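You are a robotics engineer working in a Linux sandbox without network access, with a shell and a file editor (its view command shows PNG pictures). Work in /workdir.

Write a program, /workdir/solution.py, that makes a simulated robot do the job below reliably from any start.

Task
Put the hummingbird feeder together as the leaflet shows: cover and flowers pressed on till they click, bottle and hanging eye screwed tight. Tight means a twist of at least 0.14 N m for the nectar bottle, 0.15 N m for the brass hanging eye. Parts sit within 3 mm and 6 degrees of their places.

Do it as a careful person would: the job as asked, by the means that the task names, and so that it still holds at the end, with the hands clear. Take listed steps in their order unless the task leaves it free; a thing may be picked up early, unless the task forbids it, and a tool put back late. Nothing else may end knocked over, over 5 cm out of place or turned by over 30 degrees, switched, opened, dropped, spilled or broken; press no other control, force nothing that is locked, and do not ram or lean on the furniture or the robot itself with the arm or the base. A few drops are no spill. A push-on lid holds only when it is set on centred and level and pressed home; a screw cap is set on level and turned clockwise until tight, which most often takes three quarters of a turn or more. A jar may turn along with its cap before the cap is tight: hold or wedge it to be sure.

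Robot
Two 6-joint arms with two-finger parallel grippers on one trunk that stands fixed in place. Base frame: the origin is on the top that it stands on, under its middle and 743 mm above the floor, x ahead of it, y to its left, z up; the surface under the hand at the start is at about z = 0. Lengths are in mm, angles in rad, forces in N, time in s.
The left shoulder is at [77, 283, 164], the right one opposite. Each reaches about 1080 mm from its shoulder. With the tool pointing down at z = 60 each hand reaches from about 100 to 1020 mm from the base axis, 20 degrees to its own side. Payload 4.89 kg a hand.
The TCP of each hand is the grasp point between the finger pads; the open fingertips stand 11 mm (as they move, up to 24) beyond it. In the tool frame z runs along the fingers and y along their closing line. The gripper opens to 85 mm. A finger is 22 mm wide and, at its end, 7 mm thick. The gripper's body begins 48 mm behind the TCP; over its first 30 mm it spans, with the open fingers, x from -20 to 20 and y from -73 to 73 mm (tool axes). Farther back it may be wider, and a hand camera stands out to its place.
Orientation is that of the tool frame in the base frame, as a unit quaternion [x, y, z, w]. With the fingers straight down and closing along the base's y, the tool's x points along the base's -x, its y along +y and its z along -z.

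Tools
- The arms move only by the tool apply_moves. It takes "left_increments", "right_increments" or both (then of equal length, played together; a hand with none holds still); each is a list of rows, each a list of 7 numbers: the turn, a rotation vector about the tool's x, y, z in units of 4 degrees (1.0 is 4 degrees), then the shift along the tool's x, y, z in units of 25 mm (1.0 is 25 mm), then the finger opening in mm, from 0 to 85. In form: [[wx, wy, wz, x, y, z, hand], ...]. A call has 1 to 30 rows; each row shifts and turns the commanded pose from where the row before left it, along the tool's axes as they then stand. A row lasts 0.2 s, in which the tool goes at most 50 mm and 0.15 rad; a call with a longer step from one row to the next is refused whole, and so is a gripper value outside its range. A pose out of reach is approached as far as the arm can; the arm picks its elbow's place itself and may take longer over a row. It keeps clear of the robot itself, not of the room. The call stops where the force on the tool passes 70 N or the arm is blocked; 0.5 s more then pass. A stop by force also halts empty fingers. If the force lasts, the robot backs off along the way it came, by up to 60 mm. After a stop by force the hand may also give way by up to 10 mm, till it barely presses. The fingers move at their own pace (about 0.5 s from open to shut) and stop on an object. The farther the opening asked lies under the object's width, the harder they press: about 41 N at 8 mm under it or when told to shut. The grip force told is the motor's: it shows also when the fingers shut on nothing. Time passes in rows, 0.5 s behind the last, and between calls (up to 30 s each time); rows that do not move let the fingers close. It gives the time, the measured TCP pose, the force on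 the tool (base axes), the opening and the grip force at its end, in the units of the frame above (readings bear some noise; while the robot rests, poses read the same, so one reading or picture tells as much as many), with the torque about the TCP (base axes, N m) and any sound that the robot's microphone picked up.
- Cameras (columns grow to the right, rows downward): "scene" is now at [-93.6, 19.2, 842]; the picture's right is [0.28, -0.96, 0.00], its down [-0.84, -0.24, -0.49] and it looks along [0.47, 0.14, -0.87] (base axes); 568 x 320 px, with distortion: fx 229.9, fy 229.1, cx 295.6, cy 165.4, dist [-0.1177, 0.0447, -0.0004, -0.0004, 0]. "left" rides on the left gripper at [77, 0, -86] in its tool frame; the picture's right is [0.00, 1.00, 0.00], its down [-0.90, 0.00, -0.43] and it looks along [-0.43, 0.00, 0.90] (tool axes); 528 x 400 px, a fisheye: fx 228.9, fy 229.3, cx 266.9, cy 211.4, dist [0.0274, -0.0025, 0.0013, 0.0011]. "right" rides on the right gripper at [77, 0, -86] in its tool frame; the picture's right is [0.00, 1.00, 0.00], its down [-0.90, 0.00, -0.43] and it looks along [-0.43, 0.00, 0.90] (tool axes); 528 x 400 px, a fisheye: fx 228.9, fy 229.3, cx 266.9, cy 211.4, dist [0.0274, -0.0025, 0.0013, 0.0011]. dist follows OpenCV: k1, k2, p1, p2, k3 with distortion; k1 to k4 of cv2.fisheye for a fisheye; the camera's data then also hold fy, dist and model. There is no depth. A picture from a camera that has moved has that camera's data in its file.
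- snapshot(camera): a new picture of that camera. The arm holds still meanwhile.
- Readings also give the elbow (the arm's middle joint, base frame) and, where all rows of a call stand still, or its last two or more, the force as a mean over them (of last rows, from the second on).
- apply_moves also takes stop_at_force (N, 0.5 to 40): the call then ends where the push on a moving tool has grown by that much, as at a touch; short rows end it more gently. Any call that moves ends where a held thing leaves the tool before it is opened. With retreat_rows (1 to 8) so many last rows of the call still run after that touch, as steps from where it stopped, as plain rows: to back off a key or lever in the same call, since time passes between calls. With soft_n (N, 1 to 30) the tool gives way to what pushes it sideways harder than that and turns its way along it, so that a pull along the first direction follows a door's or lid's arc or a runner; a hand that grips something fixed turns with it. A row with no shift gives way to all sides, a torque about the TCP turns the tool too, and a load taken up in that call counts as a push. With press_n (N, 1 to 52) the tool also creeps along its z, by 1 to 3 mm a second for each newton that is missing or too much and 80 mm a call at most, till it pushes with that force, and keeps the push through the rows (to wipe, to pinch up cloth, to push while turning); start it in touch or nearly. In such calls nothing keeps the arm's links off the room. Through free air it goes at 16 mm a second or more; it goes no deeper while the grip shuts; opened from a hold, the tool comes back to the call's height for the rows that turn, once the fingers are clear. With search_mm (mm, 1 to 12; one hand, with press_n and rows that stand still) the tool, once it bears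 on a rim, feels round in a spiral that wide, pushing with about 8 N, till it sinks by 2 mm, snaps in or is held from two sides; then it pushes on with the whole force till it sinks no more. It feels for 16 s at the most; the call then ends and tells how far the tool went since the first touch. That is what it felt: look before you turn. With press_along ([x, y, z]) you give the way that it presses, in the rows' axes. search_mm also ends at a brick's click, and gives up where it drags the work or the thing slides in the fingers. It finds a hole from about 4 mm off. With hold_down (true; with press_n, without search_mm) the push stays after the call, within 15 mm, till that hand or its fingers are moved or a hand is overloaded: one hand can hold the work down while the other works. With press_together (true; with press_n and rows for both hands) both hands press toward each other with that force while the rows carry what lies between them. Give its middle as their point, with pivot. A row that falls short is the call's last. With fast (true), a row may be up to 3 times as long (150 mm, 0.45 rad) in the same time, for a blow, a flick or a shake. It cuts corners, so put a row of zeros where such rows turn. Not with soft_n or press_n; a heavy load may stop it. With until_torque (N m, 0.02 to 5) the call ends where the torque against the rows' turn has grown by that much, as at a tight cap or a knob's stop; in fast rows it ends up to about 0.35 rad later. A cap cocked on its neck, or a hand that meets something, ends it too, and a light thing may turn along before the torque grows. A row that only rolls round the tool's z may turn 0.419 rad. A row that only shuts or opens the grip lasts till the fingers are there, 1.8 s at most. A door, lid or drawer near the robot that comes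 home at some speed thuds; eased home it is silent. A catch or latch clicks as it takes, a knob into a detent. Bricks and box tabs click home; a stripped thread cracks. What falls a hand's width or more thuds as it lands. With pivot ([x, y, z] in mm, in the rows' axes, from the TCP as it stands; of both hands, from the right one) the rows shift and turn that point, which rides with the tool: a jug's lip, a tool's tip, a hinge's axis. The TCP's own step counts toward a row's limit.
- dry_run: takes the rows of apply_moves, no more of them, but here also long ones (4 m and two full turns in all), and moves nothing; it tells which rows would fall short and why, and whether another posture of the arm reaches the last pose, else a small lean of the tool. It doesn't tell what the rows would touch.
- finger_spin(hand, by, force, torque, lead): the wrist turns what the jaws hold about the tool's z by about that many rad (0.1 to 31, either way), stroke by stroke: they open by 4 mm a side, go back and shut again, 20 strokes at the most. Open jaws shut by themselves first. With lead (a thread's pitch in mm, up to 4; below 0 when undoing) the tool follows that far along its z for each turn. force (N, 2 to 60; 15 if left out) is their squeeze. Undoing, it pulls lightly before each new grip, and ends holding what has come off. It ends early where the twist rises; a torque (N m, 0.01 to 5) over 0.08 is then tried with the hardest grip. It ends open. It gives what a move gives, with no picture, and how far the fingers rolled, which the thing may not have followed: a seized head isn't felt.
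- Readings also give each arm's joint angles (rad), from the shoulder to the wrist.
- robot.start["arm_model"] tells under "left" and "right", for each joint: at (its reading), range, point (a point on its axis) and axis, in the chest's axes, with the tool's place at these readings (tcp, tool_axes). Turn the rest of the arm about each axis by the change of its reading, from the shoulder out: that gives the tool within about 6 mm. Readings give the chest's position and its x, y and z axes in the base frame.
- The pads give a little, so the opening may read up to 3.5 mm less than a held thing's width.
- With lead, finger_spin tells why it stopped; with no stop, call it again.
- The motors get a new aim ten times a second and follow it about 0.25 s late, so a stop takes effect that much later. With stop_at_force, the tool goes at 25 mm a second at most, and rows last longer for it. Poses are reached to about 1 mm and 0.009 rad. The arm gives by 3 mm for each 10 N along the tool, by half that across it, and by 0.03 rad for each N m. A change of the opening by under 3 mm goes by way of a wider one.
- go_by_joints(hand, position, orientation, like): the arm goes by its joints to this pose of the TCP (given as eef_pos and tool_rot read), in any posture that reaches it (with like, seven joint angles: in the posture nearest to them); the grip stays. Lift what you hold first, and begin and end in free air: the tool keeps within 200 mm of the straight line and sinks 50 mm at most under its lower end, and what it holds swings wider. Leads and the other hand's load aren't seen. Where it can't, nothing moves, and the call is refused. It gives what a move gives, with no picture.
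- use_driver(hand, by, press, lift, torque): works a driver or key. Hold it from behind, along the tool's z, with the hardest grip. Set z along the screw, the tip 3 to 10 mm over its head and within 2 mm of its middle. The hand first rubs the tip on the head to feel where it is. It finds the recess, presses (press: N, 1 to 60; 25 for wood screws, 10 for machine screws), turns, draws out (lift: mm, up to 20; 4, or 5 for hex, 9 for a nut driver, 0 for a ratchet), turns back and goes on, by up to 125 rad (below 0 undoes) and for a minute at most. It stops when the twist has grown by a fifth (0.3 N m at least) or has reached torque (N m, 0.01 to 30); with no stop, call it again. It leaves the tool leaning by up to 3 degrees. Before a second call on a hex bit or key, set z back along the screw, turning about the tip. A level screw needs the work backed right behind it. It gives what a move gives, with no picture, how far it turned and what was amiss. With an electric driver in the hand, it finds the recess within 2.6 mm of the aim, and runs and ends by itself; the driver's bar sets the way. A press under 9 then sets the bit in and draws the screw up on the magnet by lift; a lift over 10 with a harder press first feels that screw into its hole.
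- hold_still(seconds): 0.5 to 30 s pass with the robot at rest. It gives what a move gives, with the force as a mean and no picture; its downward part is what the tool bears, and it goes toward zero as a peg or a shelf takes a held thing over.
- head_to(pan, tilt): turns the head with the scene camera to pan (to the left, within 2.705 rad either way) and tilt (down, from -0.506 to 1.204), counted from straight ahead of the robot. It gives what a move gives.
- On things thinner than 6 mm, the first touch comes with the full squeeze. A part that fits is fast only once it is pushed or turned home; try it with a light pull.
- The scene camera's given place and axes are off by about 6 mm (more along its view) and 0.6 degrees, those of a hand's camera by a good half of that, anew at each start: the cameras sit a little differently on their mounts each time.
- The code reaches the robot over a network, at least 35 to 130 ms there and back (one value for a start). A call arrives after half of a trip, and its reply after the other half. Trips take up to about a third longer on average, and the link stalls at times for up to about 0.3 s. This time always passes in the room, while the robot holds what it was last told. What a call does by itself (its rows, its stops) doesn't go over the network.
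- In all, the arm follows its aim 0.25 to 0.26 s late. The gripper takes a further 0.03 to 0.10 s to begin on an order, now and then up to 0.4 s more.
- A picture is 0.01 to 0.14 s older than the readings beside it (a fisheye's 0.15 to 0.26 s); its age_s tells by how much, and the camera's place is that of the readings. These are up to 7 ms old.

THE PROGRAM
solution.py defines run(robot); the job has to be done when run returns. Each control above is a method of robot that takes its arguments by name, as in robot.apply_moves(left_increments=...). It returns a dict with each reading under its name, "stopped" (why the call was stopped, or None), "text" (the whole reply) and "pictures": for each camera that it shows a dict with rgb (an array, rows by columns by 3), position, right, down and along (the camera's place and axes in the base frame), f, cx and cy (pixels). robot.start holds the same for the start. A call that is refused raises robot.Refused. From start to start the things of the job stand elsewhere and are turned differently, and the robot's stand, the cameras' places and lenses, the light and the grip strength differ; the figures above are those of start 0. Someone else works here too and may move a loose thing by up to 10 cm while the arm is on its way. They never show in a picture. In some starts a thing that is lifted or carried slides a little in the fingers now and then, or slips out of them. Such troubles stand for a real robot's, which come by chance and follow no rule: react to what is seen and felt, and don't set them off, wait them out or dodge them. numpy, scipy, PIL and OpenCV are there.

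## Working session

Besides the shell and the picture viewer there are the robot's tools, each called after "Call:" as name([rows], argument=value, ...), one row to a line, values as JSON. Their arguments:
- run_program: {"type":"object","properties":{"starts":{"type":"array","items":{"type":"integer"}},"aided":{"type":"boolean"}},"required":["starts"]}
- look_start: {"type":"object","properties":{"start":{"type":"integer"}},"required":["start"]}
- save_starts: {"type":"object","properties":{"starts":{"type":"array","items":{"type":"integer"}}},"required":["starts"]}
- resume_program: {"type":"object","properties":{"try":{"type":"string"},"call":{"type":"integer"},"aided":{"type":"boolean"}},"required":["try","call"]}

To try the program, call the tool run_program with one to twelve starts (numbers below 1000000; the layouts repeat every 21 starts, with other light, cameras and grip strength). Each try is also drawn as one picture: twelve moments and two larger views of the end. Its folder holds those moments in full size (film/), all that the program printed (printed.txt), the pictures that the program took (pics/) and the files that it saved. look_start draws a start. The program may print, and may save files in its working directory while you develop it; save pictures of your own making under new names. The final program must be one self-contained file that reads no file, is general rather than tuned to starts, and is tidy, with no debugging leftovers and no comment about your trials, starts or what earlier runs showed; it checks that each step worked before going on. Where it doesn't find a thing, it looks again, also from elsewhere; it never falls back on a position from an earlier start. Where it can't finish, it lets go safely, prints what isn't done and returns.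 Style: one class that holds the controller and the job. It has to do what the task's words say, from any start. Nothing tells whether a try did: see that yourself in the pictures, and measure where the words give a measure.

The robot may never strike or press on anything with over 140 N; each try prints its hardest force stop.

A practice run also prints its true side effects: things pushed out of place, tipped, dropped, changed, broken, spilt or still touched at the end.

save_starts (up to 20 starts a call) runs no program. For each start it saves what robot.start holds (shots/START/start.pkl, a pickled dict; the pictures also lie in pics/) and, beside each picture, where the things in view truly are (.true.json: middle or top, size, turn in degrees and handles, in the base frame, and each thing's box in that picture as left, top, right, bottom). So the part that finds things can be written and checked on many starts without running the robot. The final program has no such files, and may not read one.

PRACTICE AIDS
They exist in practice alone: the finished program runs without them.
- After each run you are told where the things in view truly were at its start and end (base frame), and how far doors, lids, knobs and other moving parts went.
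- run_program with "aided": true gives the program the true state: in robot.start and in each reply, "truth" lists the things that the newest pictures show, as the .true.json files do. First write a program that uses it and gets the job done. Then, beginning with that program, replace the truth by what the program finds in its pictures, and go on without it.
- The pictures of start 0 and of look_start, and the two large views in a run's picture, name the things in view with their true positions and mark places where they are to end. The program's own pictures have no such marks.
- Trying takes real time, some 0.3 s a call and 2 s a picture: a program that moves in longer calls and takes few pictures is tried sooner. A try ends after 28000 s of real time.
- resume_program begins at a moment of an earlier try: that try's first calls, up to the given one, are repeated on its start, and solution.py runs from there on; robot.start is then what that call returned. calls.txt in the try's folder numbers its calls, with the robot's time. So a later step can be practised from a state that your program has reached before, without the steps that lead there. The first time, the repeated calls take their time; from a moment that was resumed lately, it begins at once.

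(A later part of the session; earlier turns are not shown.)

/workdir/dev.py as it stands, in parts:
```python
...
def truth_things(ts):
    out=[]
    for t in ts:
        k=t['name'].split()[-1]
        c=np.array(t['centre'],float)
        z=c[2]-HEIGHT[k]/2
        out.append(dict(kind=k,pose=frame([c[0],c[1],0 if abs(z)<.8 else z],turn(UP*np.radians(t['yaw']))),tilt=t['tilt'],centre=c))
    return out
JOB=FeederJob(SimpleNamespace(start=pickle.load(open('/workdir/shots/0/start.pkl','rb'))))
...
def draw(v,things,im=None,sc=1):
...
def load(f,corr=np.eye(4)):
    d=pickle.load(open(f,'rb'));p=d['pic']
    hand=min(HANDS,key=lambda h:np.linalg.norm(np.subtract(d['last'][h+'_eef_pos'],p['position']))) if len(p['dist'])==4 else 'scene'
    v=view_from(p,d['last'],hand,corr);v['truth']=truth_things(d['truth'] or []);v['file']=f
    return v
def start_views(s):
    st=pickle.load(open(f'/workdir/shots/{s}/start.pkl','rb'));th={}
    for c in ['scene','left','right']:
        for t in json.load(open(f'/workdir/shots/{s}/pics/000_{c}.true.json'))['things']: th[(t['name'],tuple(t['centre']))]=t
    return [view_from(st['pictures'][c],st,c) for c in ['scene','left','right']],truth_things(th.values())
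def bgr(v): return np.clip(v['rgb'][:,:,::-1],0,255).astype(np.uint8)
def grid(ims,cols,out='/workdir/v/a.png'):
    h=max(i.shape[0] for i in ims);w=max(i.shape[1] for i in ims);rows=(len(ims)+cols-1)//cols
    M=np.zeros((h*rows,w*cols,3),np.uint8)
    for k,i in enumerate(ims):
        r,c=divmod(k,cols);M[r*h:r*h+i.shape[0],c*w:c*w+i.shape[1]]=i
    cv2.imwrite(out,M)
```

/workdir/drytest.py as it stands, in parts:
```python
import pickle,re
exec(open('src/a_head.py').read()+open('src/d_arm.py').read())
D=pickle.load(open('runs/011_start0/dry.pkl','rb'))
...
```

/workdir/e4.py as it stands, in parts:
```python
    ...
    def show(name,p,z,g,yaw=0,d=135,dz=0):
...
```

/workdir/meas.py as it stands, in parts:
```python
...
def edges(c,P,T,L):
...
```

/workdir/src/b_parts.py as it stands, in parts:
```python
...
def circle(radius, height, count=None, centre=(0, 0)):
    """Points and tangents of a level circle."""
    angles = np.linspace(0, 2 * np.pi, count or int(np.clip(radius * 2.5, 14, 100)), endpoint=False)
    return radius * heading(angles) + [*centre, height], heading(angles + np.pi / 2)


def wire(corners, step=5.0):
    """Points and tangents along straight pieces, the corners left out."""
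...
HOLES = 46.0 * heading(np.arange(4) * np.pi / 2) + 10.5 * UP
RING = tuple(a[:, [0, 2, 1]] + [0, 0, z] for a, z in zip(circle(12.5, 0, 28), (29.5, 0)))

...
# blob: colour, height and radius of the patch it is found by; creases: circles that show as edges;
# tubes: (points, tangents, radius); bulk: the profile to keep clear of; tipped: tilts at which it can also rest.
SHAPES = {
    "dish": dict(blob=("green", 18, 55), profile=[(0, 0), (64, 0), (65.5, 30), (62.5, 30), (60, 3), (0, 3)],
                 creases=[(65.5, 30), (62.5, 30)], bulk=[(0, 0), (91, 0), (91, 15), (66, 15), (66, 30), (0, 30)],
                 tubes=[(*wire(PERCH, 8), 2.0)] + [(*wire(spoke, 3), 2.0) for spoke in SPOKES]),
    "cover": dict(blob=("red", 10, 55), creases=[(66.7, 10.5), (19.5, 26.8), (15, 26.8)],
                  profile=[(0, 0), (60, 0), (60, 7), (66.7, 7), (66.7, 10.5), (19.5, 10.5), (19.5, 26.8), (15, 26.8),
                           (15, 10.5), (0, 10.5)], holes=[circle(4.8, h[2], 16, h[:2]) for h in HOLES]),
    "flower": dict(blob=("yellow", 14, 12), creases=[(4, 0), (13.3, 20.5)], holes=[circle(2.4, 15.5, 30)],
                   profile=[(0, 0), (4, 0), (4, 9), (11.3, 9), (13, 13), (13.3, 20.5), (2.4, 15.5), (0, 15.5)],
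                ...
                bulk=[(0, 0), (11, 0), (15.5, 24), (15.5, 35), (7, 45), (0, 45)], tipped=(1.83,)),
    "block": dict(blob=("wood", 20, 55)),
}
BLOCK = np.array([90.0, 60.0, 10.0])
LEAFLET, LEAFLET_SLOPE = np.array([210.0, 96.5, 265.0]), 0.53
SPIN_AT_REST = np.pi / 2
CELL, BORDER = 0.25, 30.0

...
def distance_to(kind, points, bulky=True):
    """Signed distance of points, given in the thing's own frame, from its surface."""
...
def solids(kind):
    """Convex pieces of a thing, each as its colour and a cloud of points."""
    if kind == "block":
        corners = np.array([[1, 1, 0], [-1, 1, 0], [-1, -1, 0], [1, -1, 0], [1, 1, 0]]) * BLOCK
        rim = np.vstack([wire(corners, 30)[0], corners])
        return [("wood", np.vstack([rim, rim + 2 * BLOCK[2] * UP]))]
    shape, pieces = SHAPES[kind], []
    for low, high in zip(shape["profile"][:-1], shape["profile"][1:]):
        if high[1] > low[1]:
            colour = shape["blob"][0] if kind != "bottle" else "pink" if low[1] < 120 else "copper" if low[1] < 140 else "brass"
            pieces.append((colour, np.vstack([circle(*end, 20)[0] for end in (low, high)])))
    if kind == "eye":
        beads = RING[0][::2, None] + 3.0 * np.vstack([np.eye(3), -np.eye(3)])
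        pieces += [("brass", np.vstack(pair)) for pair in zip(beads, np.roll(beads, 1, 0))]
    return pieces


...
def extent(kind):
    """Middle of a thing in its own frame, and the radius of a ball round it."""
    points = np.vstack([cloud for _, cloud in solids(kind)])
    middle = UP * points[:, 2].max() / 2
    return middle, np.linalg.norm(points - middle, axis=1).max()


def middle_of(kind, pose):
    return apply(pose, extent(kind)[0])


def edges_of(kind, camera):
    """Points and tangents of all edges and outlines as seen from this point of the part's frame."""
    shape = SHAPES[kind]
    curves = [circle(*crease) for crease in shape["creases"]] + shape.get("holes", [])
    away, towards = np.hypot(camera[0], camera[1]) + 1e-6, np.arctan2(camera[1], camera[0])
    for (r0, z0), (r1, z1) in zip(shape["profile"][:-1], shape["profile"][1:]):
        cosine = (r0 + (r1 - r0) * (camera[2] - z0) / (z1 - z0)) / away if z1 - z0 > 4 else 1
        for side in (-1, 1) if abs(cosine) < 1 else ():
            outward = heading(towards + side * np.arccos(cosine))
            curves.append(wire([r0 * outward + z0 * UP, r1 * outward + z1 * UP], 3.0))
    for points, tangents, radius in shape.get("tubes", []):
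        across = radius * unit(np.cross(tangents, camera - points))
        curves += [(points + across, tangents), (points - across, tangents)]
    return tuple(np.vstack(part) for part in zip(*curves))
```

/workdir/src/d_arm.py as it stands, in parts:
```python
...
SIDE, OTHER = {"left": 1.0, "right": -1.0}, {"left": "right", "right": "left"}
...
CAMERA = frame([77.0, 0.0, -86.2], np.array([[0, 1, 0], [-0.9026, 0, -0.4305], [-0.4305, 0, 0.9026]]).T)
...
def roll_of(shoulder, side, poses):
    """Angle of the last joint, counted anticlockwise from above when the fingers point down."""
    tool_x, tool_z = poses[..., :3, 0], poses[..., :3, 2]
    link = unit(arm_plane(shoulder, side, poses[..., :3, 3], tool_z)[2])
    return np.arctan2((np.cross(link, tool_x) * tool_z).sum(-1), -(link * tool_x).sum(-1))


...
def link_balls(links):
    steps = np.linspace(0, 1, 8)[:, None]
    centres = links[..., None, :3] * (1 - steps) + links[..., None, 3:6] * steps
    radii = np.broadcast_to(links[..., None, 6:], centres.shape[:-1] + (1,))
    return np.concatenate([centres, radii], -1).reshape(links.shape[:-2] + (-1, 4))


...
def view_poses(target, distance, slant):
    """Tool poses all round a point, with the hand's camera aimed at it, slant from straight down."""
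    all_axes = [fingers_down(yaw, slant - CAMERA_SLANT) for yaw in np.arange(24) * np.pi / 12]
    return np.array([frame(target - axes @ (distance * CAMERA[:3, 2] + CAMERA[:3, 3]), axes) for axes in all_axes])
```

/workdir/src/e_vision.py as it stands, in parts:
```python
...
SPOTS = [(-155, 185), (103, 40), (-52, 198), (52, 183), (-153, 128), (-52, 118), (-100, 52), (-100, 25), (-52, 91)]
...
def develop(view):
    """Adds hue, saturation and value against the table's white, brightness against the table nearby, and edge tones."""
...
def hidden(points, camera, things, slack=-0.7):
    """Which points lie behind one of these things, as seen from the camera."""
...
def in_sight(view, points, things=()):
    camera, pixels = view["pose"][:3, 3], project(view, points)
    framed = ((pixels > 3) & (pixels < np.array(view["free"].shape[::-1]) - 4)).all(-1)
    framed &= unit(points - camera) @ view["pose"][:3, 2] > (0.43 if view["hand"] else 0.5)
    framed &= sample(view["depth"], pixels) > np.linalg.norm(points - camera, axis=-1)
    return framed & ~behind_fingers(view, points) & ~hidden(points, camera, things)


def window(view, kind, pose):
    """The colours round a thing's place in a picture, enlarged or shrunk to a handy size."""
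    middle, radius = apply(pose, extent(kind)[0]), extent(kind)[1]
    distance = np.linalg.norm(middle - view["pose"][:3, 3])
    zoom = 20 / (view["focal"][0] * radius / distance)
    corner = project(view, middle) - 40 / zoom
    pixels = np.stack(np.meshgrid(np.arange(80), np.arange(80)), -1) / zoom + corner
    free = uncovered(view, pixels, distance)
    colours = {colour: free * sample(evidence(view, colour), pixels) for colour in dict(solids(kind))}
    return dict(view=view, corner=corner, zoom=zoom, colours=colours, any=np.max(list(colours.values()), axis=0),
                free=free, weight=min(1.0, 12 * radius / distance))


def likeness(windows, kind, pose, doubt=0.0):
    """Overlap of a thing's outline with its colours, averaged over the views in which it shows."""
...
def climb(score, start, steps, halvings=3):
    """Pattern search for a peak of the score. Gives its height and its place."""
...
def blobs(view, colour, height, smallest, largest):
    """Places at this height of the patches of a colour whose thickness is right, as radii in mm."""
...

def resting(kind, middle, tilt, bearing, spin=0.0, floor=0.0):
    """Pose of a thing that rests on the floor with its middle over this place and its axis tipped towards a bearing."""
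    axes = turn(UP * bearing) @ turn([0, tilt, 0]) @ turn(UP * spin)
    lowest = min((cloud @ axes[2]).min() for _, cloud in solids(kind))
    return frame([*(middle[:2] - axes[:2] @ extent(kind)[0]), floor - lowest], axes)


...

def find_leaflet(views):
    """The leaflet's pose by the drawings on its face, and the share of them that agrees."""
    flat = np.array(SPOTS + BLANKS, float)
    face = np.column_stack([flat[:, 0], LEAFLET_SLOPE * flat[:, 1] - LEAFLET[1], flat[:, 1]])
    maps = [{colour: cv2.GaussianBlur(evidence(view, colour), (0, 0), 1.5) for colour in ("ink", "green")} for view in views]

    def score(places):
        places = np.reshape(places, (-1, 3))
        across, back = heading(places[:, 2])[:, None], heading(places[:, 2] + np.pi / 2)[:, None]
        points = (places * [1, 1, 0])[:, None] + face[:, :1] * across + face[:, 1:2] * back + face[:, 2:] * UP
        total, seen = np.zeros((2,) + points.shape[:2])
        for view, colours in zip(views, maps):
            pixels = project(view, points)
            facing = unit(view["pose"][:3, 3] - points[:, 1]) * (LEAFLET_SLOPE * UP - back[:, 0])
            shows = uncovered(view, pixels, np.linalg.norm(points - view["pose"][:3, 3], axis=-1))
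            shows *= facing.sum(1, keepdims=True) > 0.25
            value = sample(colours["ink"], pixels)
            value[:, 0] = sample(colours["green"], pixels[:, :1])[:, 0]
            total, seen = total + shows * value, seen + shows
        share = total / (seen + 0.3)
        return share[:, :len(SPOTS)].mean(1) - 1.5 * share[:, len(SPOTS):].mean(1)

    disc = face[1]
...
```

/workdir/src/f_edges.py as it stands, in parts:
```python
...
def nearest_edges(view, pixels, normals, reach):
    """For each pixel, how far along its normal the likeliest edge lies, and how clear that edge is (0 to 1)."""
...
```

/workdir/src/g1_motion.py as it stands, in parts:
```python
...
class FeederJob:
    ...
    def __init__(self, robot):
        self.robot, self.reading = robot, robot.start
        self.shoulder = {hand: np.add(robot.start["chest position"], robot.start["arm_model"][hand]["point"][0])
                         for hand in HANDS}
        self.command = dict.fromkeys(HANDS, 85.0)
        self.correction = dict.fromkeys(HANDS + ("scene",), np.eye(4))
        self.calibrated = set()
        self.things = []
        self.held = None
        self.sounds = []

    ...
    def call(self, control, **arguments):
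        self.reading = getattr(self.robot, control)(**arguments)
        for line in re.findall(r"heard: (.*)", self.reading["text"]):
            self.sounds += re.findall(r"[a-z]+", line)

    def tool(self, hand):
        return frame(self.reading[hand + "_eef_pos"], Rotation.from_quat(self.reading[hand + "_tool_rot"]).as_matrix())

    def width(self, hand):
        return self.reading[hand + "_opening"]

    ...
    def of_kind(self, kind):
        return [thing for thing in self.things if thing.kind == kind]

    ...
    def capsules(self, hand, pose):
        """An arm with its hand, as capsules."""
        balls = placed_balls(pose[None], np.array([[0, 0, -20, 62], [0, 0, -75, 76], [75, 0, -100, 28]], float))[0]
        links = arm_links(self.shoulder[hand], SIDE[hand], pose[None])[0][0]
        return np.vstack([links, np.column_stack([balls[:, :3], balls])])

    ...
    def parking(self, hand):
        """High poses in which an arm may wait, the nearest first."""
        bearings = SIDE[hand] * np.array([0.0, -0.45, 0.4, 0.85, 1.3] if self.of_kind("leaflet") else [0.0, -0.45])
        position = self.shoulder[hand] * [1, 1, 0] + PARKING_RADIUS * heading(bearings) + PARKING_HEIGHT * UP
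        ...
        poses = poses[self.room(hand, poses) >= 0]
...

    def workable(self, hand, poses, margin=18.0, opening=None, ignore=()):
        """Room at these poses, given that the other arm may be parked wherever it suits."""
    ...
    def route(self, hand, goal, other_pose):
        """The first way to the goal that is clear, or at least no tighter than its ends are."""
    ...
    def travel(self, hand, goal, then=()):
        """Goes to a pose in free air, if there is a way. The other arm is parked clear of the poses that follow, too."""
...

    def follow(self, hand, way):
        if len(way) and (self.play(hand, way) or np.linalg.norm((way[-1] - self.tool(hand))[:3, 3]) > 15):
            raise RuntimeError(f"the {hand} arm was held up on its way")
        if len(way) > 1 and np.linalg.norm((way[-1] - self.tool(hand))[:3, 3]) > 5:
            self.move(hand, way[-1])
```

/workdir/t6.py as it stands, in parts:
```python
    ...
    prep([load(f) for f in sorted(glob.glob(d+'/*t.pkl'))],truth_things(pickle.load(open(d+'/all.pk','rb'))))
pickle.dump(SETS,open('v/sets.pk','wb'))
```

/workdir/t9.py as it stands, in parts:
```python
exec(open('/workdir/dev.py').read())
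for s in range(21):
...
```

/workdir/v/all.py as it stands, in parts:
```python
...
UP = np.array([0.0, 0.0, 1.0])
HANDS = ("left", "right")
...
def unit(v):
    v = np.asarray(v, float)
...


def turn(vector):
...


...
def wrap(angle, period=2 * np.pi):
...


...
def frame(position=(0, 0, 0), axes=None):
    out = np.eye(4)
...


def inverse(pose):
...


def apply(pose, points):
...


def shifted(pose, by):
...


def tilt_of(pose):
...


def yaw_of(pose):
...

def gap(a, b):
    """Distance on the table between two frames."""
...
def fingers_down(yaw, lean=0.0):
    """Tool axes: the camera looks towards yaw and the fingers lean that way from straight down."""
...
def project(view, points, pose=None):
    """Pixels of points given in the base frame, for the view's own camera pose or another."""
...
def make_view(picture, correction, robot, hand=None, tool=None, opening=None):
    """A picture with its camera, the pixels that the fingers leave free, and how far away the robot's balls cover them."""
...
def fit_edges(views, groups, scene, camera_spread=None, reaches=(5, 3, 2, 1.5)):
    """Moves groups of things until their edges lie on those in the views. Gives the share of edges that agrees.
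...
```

```bash
cd /workdir; python3 - <<'E'
import re
p='src/e_vision.py';s=open(p).read()
a=s.index('def resting(');b=s.index('def find_leaflet')
s=s[:a]+'''def patch_of(kind, pose):
    """The middle of the coloured patch that a thing is found by."""
    return apply(pose, SHAPES[kind]["blob"][1] * UP)


def resting(kind, place, tilt, bearing, floor=0.0):
    """Pose of a thing that rests on the floor with its patch over this place and its axis tipped towards a bearing."""
    axes = turn(UP * bearing) @ turn([0, tilt, 0]) @ turn(UP * np.pi / 2)
    lowest = min((cloud @ axes[2]).min() for _, cloud in solids(kind))
    return frame([*(place[:2] - axes[:2, 2] * SHAPES[kind]["blob"][1]), floor - lowest], axes)


def candidates(kind, views, things, tilt=0.0, floor=0.0, near=None):
    """Places where the views agree on a thing of this kind at this tilt, the likeliest first, as (score, pose)."""
    colour, _, radius = SHAPES[kind]["blob"]
    height, seeds = patch_of(kind, resting(kind, UP, tilt, 0.0, floor))[2], []
    for seed in np.vstack([blobs(view, colour, height, 0.25 * radius, 1.7 * radius) for view in views]):
        wanted = near is None or np.linalg.norm(seed[:2] - near[0][:2]) < near[1]
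        if wanted and all(np.linalg.norm(seed - other) > 0.6 * radius for other in seeds):
            seeds.append(seed)
    sideways = 0 < tilt < 3
    bearings = np.arange(8) * np.pi / (4 if sideways else 8) if sideways or kind in ("block", "eye") else [0.0]
    sights = np.array([in_sight(view, np.reshape(seeds, (-1, 3)), things) for view in views]).T if seeds else []
    starts = []
    for seed, sight in zip(seeds, sights):
        windows = [window(view, kind, resting(kind, seed, tilt, 0.0, floor)) for view, shows in zip(views, sight) if shows]
        doubt = 0.5 * np.mean([part["weight"] for part in windows] or [1]) * (len(views) > 2)
        scores = [likeness(windows, kind, resting(kind, seed, tilt, bearing, floor), doubt) for bearing in bearings]
        starts += [(scores[k], windows, doubt, [*seed[:2], bearings[k]]) for k in np.argsort(scores)[::-1][:1 + 3 * sideways]]
    found, free = [], 2 + (len(bearings) > 1)
    for _, windows, doubt, start in sorted(starts, key=lambda start: -start[0])[:4 if radius > 30 else 10]:
        def pose_at(place):
            return resting(kind, place, tilt, [*place, 0.0][2], floor)
        score, place = climb(lambda place: likeness(windows, kind, pose_at(place), doubt), start[:free],
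                             [0.3 * radius, 0.3 * radius, 0.3][:free])
        found.append((score, pose_at(place)))
    kept = []
    for score, pose in sorted(found, key=lambda entry: -entry[0]):
        if all(np.linalg.norm(patch_of(kind, pose) - patch_of(kind, other)) > 1.5 * radius for _, other in kept):
            kept.append((score, pose))
    return kept


'''+s[b:]
s=s.replace('''    middle, radius = apply(pose, extent(kind)[0]), extent(kind)[1]
    distance''','''    middle, radius = middle_of(kind, pose), extent(kind)[1]
    if tilt_of(pose) > 0.3:
        middle = patch_of(kind, pose)
    distance''')
open(p,'w').write(s)
p='src/b_parts.py';s=open(p).read()
s=s.replace('SPIN_AT_REST = np.pi / 2\n','')
s=s.replace('holes=[circle(4.8','lines=[circle(4.8').replace('holes=[circle(2.4','lines=[circle(2.4').replace('shape.get("holes", [])','shape.get("lines", [])')
s=s.replace('BLOCK = np.array([90.0, 60.0, 10.0])\n','')
s=s.replace('RING = tuple','''BLOCK = np.array([90.0, 60.0, 10.0])
BLOCK_FOOT = np.array([[1, 1, 0], [-1, 1, 0], [-1, -1, 0], [1, -1, 0], [1, 1, 0]]) * BLOCK
RING = tuple''')
s=s.replace('''"block": dict(blob=("wood", 20, 55)),''','''"block": dict(blob=("wood", 20, 55), profile=[], creases=[], lines=[wire(BLOCK_FOOT), wire(BLOCK_FOOT + 20 * UP)]),''')
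s=s.replace('''        corners = np.array([[1, 1, 0], [-1, 1, 0], [-1, -1, 0], [1, -1, 0], [1, 1, 0]]) * BLOCK
        rim = np.vstack([wire(corners, 30)[0], corners])
''','''        rim = np.vstack([wire(BLOCK_FOOT, 30)[0], BLOCK_FOOT])
''')
s=s.replace("# tubes: (points, tangents, radius);","# lines: other edges; tubes: (points, tangents, radius);")
open(p,'w').write(s)
E
cat > t8.py <<'E'
exec(open('/workdir/dev.py').read())
SETS=pickle.load(open('v/sets.pk','rb'));ims=[]
for W,T in SETS[2:]:
    for k in sys.argv[1:]:
        A=[v for v in W if '_'+k in v['file']]
        for i in range(0,len(A)-1,2):
            V=A[i:i+2];t=min((t for t in T if t.kind==k),key=lambda t:np.linalg.norm(project(V[0],t.centre)-V[0]['centre']));t0=time.time()
            out=f"{V[0]['file'][5:17]} {k} tilt{t.tilt}"
            R=[]
            for tilt in (0.,)+SHAPES[k].get('tipped',()):
                C=candidates(k,V,[o for o in T if o.kind in('leaflet',)],tilt,near=(t.centre,22))
                if not C:out+=' -';continue
                s,p=C[0];th=SimpleNamespace(kind=k,pose=p)
                a=fit_edges(V,[([th],frame(patch_of(k,p)),[2,2,0,0,0,.2])],[o for o in T if o is not t])
                out+=f' {s*100:.0f}/{a*100:.0f}';R.append((s+.4*a,th.pose))
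            s,p=max(R,key=lambda c:c[0])
            print(out,f'-> {np.degrees(tilt_of(p)):.0f}',(middle_of(k,p)-t.centre).round(1),f'{time.time()-t0:.1f}s')
            if t.tilt:
                for v in V:
                    c=(project(v,t.centre)*4).astype(int);ims.append(draw(v,[(k,p)],sc=4)[c[1]-100:c[1]+100,c[0]-100:c[0]+100])
if ims:grid(ims,8)
E
python3 t8.py flower cup
```

```text
021_start22/ flower tilt86 69/25 74/37 81/62 49/23 -> 87 [ 0.2 -0.3  0.8] 0.5s
021_start24/ flower tilt0 78/61 75/37 67/48 48/20 -> 0 [-0.1  0.3  0.3] 1.2s
021_start25/ flower tilt180 70/60 58/26 62/35 75/49 -> 180 [0.4 0.7 0.2] 1.1s
021_start26/ flower tilt0 86/68 82/54 75/37 55/20 -> 0 [-0.3 -0.1  0.3] 1.4s
021_start28/ flower tilt86 67/25 73/35 79/53 54/30 -> 87 [-0.  -1.1  0.8] 0.6s
021_start30/ flower tilt51 70/30 83/74 69/25 57/29 -> 51 [0.7 0.1 0.6] 1.4s
021_start30/ cup tilt0 87/60 73/24 84/44 -> 0 [-0.4 -0.7 -0. ] 0.4s
021_start32/ flower tilt0 77/69 75/48 71/34 51/17 -> 0 [-0.2  0.5  0.2] 1.3s
021_start36/ flower tilt0 83/64 80/34 72/35 51/28 -> 0 [0.3 0.1 0.3] 1.5s
021_start37/ flower tilt86 64/28 72/47 79/53 55/24 -> 87 [-0.4 -0.5  0.8] 0.7s
021_start41/ flower tilt0 83/67 82/55 77/45 63/21 -> 0 [-0.4  0.2  0.3] 1.6s
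020_start15/ flower tilt0 83/61 81/31 73/32 53/26 -> 0 [ 0.4 -0.5  0.2] 1.7s
020_start15/ flower tilt0 82/66 78/39 70/29 53/27 -> 0 [ 0.7 -0.4  0.3] 1.9s
020_start4/0 flower tilt180 40/22 59/40 66/30 75/44 -> 180 [0.4 0.5 0.2] 1.2s
020_start4/0 flower tilt0 85/75 83/60 80/43 66/37 -> 0 [ 0.5 -0.2  0.2] 1.2s
020_start7/0 flower tilt86 66/25 73/41 80/58 54/34 -> 87 [-0.6 -0.6  0.8] 0.5s
020_start7/0 flower tilt51 65/30 82/69 67/31 68/29 -> 51 [-0.2 -0.7  0.6] 1.1s
```

View /workdir/v/a.png

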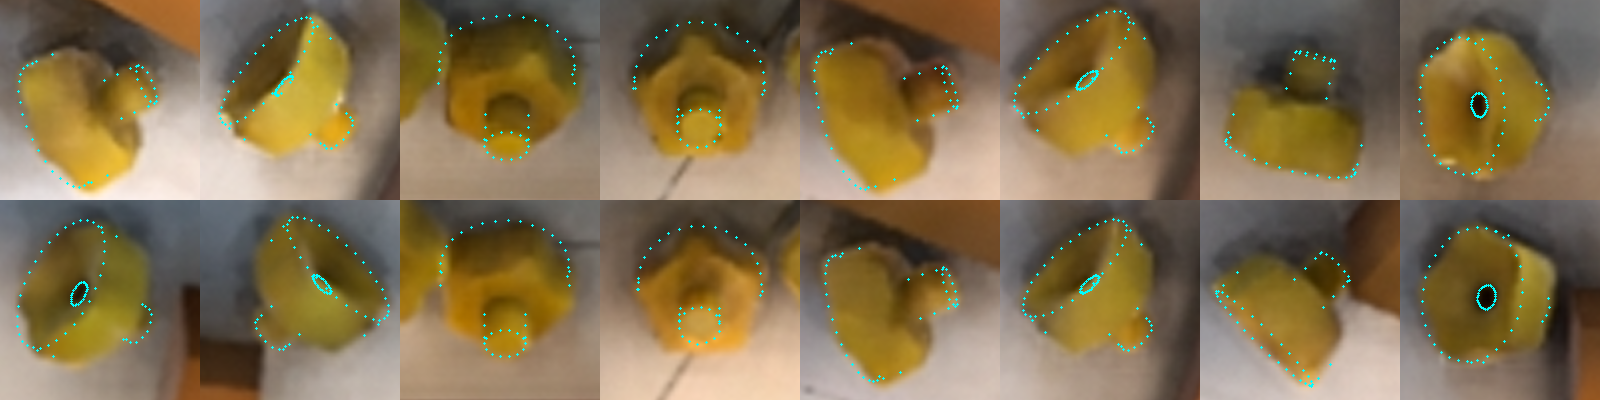

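```bash
cd /workdir; cat >> src/f_edges.py <<'E'


def best_spin(views, thing, scene):
    """The pose of the dish or the cover, turned by under an eighth of a turn so that its spokes or holes lie on edges."""
    shape = SHAPES[thing.kind]
    curves = shape.get("lines") or [(points + side * radius * np.cross(tangents, UP), tangents)
                                    for points, tangents, radius in shape["tubes"][1:] for side in (-1, 1)]
    points, tangents = (np.vstack(part) for part in zip(*curves))

    def clarity(pose):
        total = 0.0
        for view in views:
            pixels = project(view, apply(pose, points))
            normals = unit(project(view, apply(pose, points + 0.1 * tangents)) - pixels)[:, ::-1] * [1, -1]
            offsets, clear = nearest_edges(view, pixels, normals, 1.5)
            total += (clear * np.exp(-offsets ** 2) * in_sight(view, apply(pose, points), scene)).sum()
        return total

    return max((thing.pose @ frame(axes=turn(UP * spin)) for spin in np.arange(-30, 30) * np.pi / 120), key=clarity)
E
cat > t10.py <<'E'
exec(open('/workdir/dev.py').read())
SETS=pickle.load(open('v/sets.pk','rb'));ims=[]
for W,T in SETS:
    for k in ['dish','cover']:
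        t=[t for t in T if t.kind==k][0];out=f"{W[0]['file'][5:17]} {k} "
        for v in W:
            d=np.linalg.norm(v['pose'][:3,3]-t.centre)
            if d<380 and in_sight(v,t.centre[None])[0]:
                t0=time.time();th=SimpleNamespace(kind=k,pose=t.pose@frame(axes=turn(UP*.4)))
                fit_edges([v],[([th],frame(th.pose[:3,3]),[2,2,0,0,0,0])],[o for o in T if o is not t])
                p=best_spin([v],th,[th]+[o for o in T if o is not t and gap(o.pose,t.pose)<200])
                out+=f' {d:.0f}:{np.degrees(wrap(yaw_of(p)-yaw_of(t.pose),np.pi/2)):.0f}'
        if ':' in out:print(out,f'{time.time()-t0:.2f}s')
E
python3 t10.py
```

```text
005_start0/0 dish  243:0 243:0 290:-1 325:3 173:0 176:0 0.26s
005_start0/0 cover  156:0 156:0 156:0 196:0 211:0 254:0 261:0 299:0 299:0 257:0 0.31s
005_start0/1 dish  320:-1 0.26s
021_start22/ cover  135:0 232:0 230:0 0.30s
021_start22/ dish  272:0 332:0 0.19s
021_start24/ dish  133:-1 194:0 255:-1 0.23s
021_start24/ cover  355:0 0.26s
021_start25/ dish  363:3 340:2 235:0 0.21s
021_start25/ cover  233:0 293:0 181:0 345:0 0.30s
021_start26/ cover  226:0 189:0 0.23s
021_start28/ cover  134:0 203:0 0.21s
021_start28/ dish  289:-1 330:0 0.21s
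021_start30/ dish  263:0 205:0 308:0 0.23s
021_start30/ cover  325:0 318:0 347:0 0.14s
021_start32/ dish  182:0 266:0 373:0 0.18s
021_start32/ cover  364:0 361:0 302:-1 0.14s
021_start36/ dish  331:0 206:0 271:0 326:0 0.16s
021_start36/ cover  194:0 258:0 0.20s
021_start37/ dish  180:-3 0.27s
021_start37/ cover  217:0 184:0 0.33s
021_start37/ dish  363:0 202:0 0.22s
021_start37/ cover  317:0 261:0 0.29s
021_start41/ dish  217:0 211:0 0.26s
021_start41/ cover  326:0 294:0 0.22s
020_start15/ dish  337:3 225:0 207:0 276:0 331:0 0.21s
020_start15/ cover  196:0 265:0 0.24s
020_start4/0 dish  370:0 345:3 242:0 0.22s
020_start4/0 cover  241:0 185:0 355:0 0.24s
020_start7/0 cover  137:0 203:0 0.20s
020_start7/0 dish  299:0 0.22s
```

```bash
cd /workdir; python3 - <<'E'
p='src/b_parts.py';s=open(p).read()
s=s.replace('''CELL, BORDER =''','''ORDER = ("cover", "flower", "flower", "flower", "flower", "bottle", "roof", "cup", "eye")
NAMES = {"cover": "feeder cover", "flower": "feeding flower", "bottle": "nectar bottle", "roof": "rain roof",
         "cup": "ant moat cup", "eye": "hanging eye", "dish": "nectar dish"}
# Grips on a standing and on a lying part: the height on its axis, how far the fingertips may pass it, the width there.
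GRIPS = {"cover": [(20, 7, 39)], "flower": [(16.5, 5, 27), (15, 5, 27)], "bottle": [(135.5, 4, 24), (100, 12, 53)],
         "roof": [(28.5, 5.5, 26)], "cup": [(22, 11, 48), (20, 8, 47)], "eye": [(29.5, 11.5, 6), (29.5, 4, 31)]}
# Height of a part's foot when it misses and bears on the rim, how far it sinks when it finds its way in,
# how far off it may be for that, and the height of its foot when it is home.
FITS = {"cover": (30, 4, 2.5, 23), "flower": (34, 4, 2.2, 25), "bottle": (50, 6, 1.3, 34), "roof": (208, 6, 1.2, 156),
        "cup": (226, 6, 1.0, 191.5), "eye": (226, 3, 0.9, 219.5)}
PITCH, TIGHT = {"bottle": 3.0, "eye": 1.0}, 0.205
CELL, BORDER =''')
open(p,'w').write(s)

p='src/e_vision.py';s=open(p).read()
s=s.replace('''def candidates(kind, views, things, tilt=0.0, floor=0.0, near=None):
    """Places where the views agree on a thing of this kind at this tilt, the likeliest first, as (score, pose)."""''','''def candidates(kind, views, things, tilt=0.0, floor=0.0, wanted=lambda place: True):
    """Wanted places where the views agree on a thing of this kind at this tilt, the likeliest first, as (score, pose)."""''')
s=s.replace('''        wanted = near is None or np.linalg.norm(seed[:2] - near[0][:2]) < near[1]
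        if wanted and all(np.linalg.norm(seed - other) > 0.6 * radius for other in seeds):''','''        if all(np.linalg.norm(seed - other) > 0.6 * radius for other in seeds) and wanted(seed):''')
s=s.replace('''def find_leaflet(views):
    """The leaflet's pose by the drawings on its face, and the share of them that agrees."""''','''def find_leaflet(views, in_front):
    """The share of the leaflet's drawings that agrees with the views, and its pose, which leaves these points in front."""''')
s=s.replace('''        return share[:, :len(SPOTS)].mean(1) - 1.5 * share[:, len(SPOTS):].mean(1)
''','''        behind = (((in_front - places[:, None]) * back).sum(-1) > -40).any(1)
        return share[:, :len(SPOTS)].mean(1) - 1.5 * share[:, len(SPOTS):].mean(1) - behind
''')
open(p,'w').write(s)

p='src/g1_motion.py';s=open(p).read()
s=s.replace('''        self.things = []
''','''        self.things, self.feeder = [], []
        self.names = itertools.count()
''')
s=s.replace('''    def follow(self''','''    def park(self, hand):
        for pose in self.parking(hand):
            way = self.route(hand, pose, self.tool(OTHER[hand]))
            if way is not None:
                return self.follow(hand, way)

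    def follow(self''')
open(p,'w').write(s)

p='src/d_arm.py';s=open(p).read()
s=s.replace('''MAST = ''','''YAWS = np.arange(24) * np.pi / 12
# Where each hand's camera looks over the table from: x, y and the way it faces.
LOOKOUTS = {"right": [(20, -170, 1.9), (130, -150, 2.0), (430, -200, 0.2), (420, 60, 0.3), (260, 140, 1.0)],
            "left": [(420, 230, -0.2), (420, 560, 0.0)]}
MAST = ''').replace("for yaw in np.arange(24) * np.pi / 12]","for yaw in YAWS]")
open(p,'w').write(s)
E
cat > src/g2_seeing.py <<'E'

    # ------------------------------------------------------------ seeing

    def look(self, camera):
        return self.view_of(camera, self.robot.snapshot(camera=camera)["pictures"][camera])

    def view_of(self, camera, picture):
        arms = [self.capsules(hand, self.tool(hand))[:7 if hand == camera else None] for hand in HANDS]
        pole = np.linspace([0, 0, 100, 20], [-140, 0, 745, 20], 30)
        robot = np.vstack([link_balls(np.vstack([MAST[:2], *arms])), pole])
        gripper = () if camera == "scene" else (camera, self.tool(camera), min(self.width(camera), 85))
        return develop(make_view(picture, self.correction[camera], robot, *gripper))

    def look_at(self, hand, target, distance, slant, roll):
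        """A list with one picture of a point, from the side that leaves the wrist nearest to this roll, or with none."""
        others = [other for other in self.things if np.linalg.norm(other.pose[:2, 3] - target[:2]) > 15]
        for farther, flatter in ((0, 1), (50, 1), (50, 0.7), (140, 1), (140, 0.6), (260, 0.7)):
            poses = view_poses(target, distance + farther, slant * flatter)
            poses = poses[self.workable(hand, poses) >= 0]
            blocked = [hidden(target, (pose @ CAMERA)[:3, 3], others, slack=7.0) for pose in poses]
            for pose in poses[np.argsort(abs(self.roll(hand, poses) - roll) + 2.5 * np.array(blocked))[:4]]:
                if self.travel(hand, pose):
                    return [self.look(hand)]
        return []

    def roll(self, hand, poses=None):
        return roll_of(self.shoulder[hand], SIDE[hand], self.tool(hand) if poses is None else poses)

    def others(self, thing):
        return [other for other in self.things if other is not thing]

    def loose(self, kind):
        return [thing for thing in self.of_kind(kind) if thing not in self.feeder]

    def missing(self):
        return [kind for kind in ("dish", *dict.fromkeys(ORDER)) if len(self.of_kind(kind)) < max(ORDER.count(kind), 1)]

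    def add(self, kind, pose):
        self.things.append(SimpleNamespace(name=next(self.names), kind=kind, pose=pose, tries=0))

    def floor_at(self, place):
        """Height of what a small thing would lie on at this place."""
        for thing in self.of_kind("block") + [thing for thing in self.feeder if thing.kind == "cover"]:
            top = 20.0 if thing.kind == "block" else 34.0
            if distance_to(thing.kind, apply(inverse(thing.pose), [*place[:2], top - 2])) < 0:
                return top
        return 0.0

    def finds(self, kind, views, others, tilts, wanted=lambda place: True):
        """Likely poses of a thing, on the table or on other things, that no other thing takes up, as (score, pose)."""
        found, radius = [], SHAPES[kind]["blob"][2]
        for tilt, floor in itertools.product(tilts, (0.0, 20.0, 34.0) if radius < 30 else (0.0,)):
            found += candidates(kind, views, others, tilt, floor,
                                lambda place: wanted(place) and (radius > 30 or self.floor_at(place) == floor))
        return [(score, pose) for score, pose in found if score > 0.3 and self.vacant(kind, pose, others)]

    def vacant(self, kind, pose, others):
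        patch, radius = patch_of(kind, pose), SHAPES[kind]["blob"][2]
        return all(distance_to(other.kind, apply(inverse(other.pose), patch)) > min(0.25 * radius, 8) for other in others)

    def identify(self, views, tipped):
        """Finds everything but the feeder anew in these views: the large things first, and the clearest of them first."""
        self.things = self.feeder + self.of_kind("leaflet") * bool(self.feeder)
        for kinds in (("dish", "cover", "roof", "block"), ("bottle", "cup", "flower", "eye")):
            found = [(score, kind, pose) for kind in kinds if kind in self.missing() + ["block"]
                     for score, pose in self.finds(kind, views, self.things, (0.0, *SHAPES[kind].get("tipped", ()) * tipped))]
            for _, kind, pose in sorted(found, key=lambda entry: -entry[0]):
                if len(self.of_kind(kind)) < max(ORDER.count(kind), 1) and self.vacant(kind, pose, self.things):
                    self.add(kind, pose)
            if not self.of_kind("leaflet"):
                score, pose = find_leaflet(views, np.array([np.zeros(3)] + [thing.pose[:3, 3] for thing in self.things]))
                if score > 0.25:
                    self.add("leaflet", pose)

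    def survey(self):
        """Looks over the table with all three cameras, from further places as long as a part is missing."""
        for hand in HANDS:
            self.park(hand)
        views = []
        for pan in (1.5, -1.3, 0.2):
            self.call("head_to", pan=pan, tilt=1.2)
            views.append(self.look("scene"))
        for swing, height in ((0.0, 365), (1.3, 340), (-1.3, 340)):
            for hand, lookouts in LOOKOUTS.items():
                for x, y, yaw in lookouts:
                    pose = frame([x, y, height], fingers_down(yaw + swing, -0.2))
                    if self.workable(hand, pose[None])[0] >= 0 and self.travel(hand, pose):
                        views.append(self.look(hand))
                self.identify(views, tipped=bool(self.feeder or swing))
            if not self.missing():
                break
        self.feeder = self.feeder or self.of_kind("dish")
        if not self.feeder:
            raise RuntimeError("the nectar dish was not found")

    def shows(self, thing, view):
        return likeness([window(view, thing.kind, thing.pose)], thing.kind, thing.pose)

    def refine(self, thing, views, others):
        """Fits a loose thing to the edges in the views. Gives the share of its edges that agrees."""
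        patch = patch_of(thing.kind, thing.pose)
        raised = float(self.floor_at(patch) > 0 and thing.kind != "block")
        spins = thing.kind in ("eye", "block") or 0.3 < tilt_of(thing.pose) < 3
        spread = [3, 3, 6 * raised, 0.03 * raised, 0.03 * raised, 0.2 * spins]
        agreement = fit_edges(views, [([thing], frame(patch), spread)], others, reaches=(8, 5, 3, 2, 1.5)[1 - int(raised):])
        if thing.kind == "cover":
            thing.pose = best_spin(views, thing, [thing] + others)
            agreement = fit_edges(views, [([thing], frame(patch), [1, 1, 0, 0, 0, 0.03])], others, reaches=(2, 1.5))
        return agreement

    def recognise(self, part, views, reach=150.0):
        """Finds a loose part within reach of its last place, and how it lies. Tells whether it is there."""
        last, others, trials = patch_of(part.kind, part.pose), self.others(part), []
        tilts = (0.0, *SHAPES[part.kind].get("tipped", ()))
        found = self.finds(part.kind, views, others, tilts, lambda place: np.linalg.norm((place - last)[:2]) < reach)
        found = [(score - np.linalg.norm((patch_of(part.kind, pose) - last)[:2]) / 1000, pose) for score, pose in found]
        for score, pose in sorted(found, key=lambda entry: -entry[0])[:4]:
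            trial = SimpleNamespace(kind=part.kind, pose=pose)
            trials.append((score + 0.4 * self.refine(trial, views, others), trial.pose))
        merit, pose = max(trials, key=lambda entry: entry[0], default=(0, None))
        if merit > 0.5:
            part.pose = pose
        return merit > 0.5

    def fit_feeder(self, views):
        """Measures where the feeder stands, also if it was moved. Tells whether it was seen."""
        dish, others = self.feeder[0], [thing for thing in self.things if thing not in self.feeder]
        marker = [thing for thing in self.feeder if thing.kind in ("dish", "cover", "roof")][-1]
        found = candidates(marker.kind, views, others, floor=marker.pose[2, 3],
                           wanted=lambda place: np.linalg.norm(place[:2] - marker.pose[:2, 3]) < 160)
        if not found or found[0][0] < 0.25:
            return False
        before, jump = [thing.pose for thing in self.feeder], (found[0][1] - marker.pose)[:3, 3] * [1, 1, 0]
        for thing in self.feeder if np.linalg.norm(jump) > 5 else ():
            thing.pose = shifted(thing.pose, jump)
        fit_edges(views, [(self.feeder, frame(dish.pose[:3, 3]), [3, 3, 0, 0, 0, 0])], self.things, reaches=(6, 4, 2.5))
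        keyed = self.feeder[:2][-1]
        spin = best_spin(views, keyed, self.things) @ inverse(keyed.pose)
        for thing in self.feeder if marker is keyed else ():
            thing.pose = spin @ thing.pose
        agreement = fit_edges(views, [(self.feeder, frame(dish.pose[:3, 3]), [1, 1, 0, 0, 0, 0.03])], self.things,
                              reaches=(2, 1.5))
        if agreement < 0.3:
            for thing, pose in zip(self.feeder, before):
                thing.pose = pose
            return False
        stack = [thing for thing in self.feeder if thing.kind in ("bottle", "roof", "cup", "eye")]
        if stack:
            fit_edges(views, [(stack, frame(stack[0].pose[:3, 3]), [0.3, 0.3, 0, 0.006, 0.006, 0])], self.things,
                      reaches=(3, 2, 1.5))
        return True

    def feeder_top(self):
        return max(apply(thing.pose, 2 * extent(thing.kind)[0])[2] for thing in self.feeder)

    def view_feeder(self, hand, height, distance, slant, roll):
        """Looks at the feeder at this height and measures it; from farther off and other sides if it does not show."""
        for farther, aside in ((0, 0), (120, 1.5), (0, -1.5), (200, 3)):
            target = self.feeder[0].pose[:3, 3] + height * UP
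            views = self.look_at(hand, target, distance + farther, slant, wrap(roll + aside))
            if views and self.fit_feeder(views) and np.linalg.norm(self.feeder[0].pose[:2, 3] - target[:2]) < 40:
                return views
        raise RuntimeError("the feeder is not to be seen")

    def calibrate(self, hand):
        """Finds how a hand's camera sits on its mount, from views all round the feeder."""
        if hand in self.calibrated:
            return
        views, side, height = [], np.sign(self.roll(hand)) or 1.0, min(self.feeder_top() / 2, 60)
        for distance, slant, roll in ((200, 0.45, 2.4), (270, 0.75, 0.8), (200, 0.45, -0.8), (230, 0.6, -2.4)):
            before = self.feeder[0].pose
            view = self.view_feeder(hand, height, distance + 2 * (height - 15), slant, side * roll)
            views = views * (gap(before, self.feeder[0].pose) < 20) + view
        groups = [(self.feeder, frame(self.feeder[0].pose[:3, 3]), [5, 5, 0, 0, 0, 0.05])]
        groups += [([thing], frame(thing.pose[:3, 3]), [5, 5, 0, 0, 0, 0]) for thing in self.loose("cover") + self.loose("roof")]
        given = views[0]["pose"]
        if fit_edges(views, groups, self.things, [4, 4, 4, 0.007, 0.007, 0.007], (9, 7, 5, 3, 2, 1.5, 1.5)) < 0.35 or len(views) < 3:
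            raise RuntimeError(f"the {hand} camera could not be calibrated")
        self.correction[hand] = self.correction[hand] @ inverse(given) @ views[0]["pose"]
        self.calibrated.add(hand)
E
cat > t3.py <<'E'
exec(open('/workdir/dev.py').read())
for d in sorted(glob.glob(sys.argv[1]+'*')):
    if len(sys.argv)>2 and d.split('start')[1] not in sys.argv[2:]:continue
    JOB.things=[];t0=time.time();V=[load(f) for f in sorted(glob.glob(d+'/*survey*.pkl'))];T=truth_things(pickle.load(open(d+'/all.pk','rb')))
    JOB.identify(V,False);out=d[-2:]
    for th in JOB.things:
        t=min(T,key=lambda t:np.linalg.norm(t['centre'][:2]-th.pose[:2,3]));e=np.linalg.norm(t['centre'][:2]-th.pose[:2,3])
        out+=f" {th.kind[:3]}"+(f"{e:.0f}" if t['kind']==th.kind and e<25 else '['+(t['kind'][:2] if e<40 else 'x')+']')
    print(out,JOB.missing(),f'{time.time()-t0:.0f}s')
E
python3 t3.py runs/021_
```

```text
22 blo5 cov1 dis3 roo2 lea12 cup1 flo1 flo2 flo2 bot4 eye2 flo3 [] 8s
24 cov4 dis2 blo2 roo6 lea4 cup5 flo3 flo2 flo2 flo3 bot4 eye3 [] 8s
25 cov3 blo4 dis2 roo4 lea7 cup3 flo1 bot2 flo4 eye2 flo4 flo6 [] 9s
26 cov2 dis3 blo4 roo2 lea9 cup2 flo2 flo2 flo0 bot2 eye2 flo2 [] 12s
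28 blo1 cov7 dis6 roo9 lea21 cup8 flo5 bot4 flo2 eye5 flo2 flo3 [] 14s
30 blo6 cov4 roo5 dis4 lea17 cup6 flo6 flo6 flo8 bot2 flo5 eye6 [] 12s
32 blo5 cov2 dis2 roo4 lea8 cup5 flo5 flo5 bot7 flo5 flo5 eye2 [] 12s
35 blo1 dis1 cov4 roo7 lea[x] cup3 bot3 flo3 flo3 flo2 flo3 eye2 [] 12s
36 blo2 cov4 dis3 roo6 lea[x] cup3 bot3 flo5 flo3 flo3 eye4 flo4 [] 12s
37 cov1 blo2 dis1 roo2 lea10 cup0 flo2 flo2 flo2 bot1 flo5 eye2 [] 12s
39 blo4 dis4 cov3 roo6 lea[x] bot3 flo5 flo5 cup2 flo4 flo7 eye5 [] 10s
41 blo5 cov2 dis1 roo2 lea13 cup1 flo1 bot4 flo5 flo3 flo6 eye1 [] 13s
```

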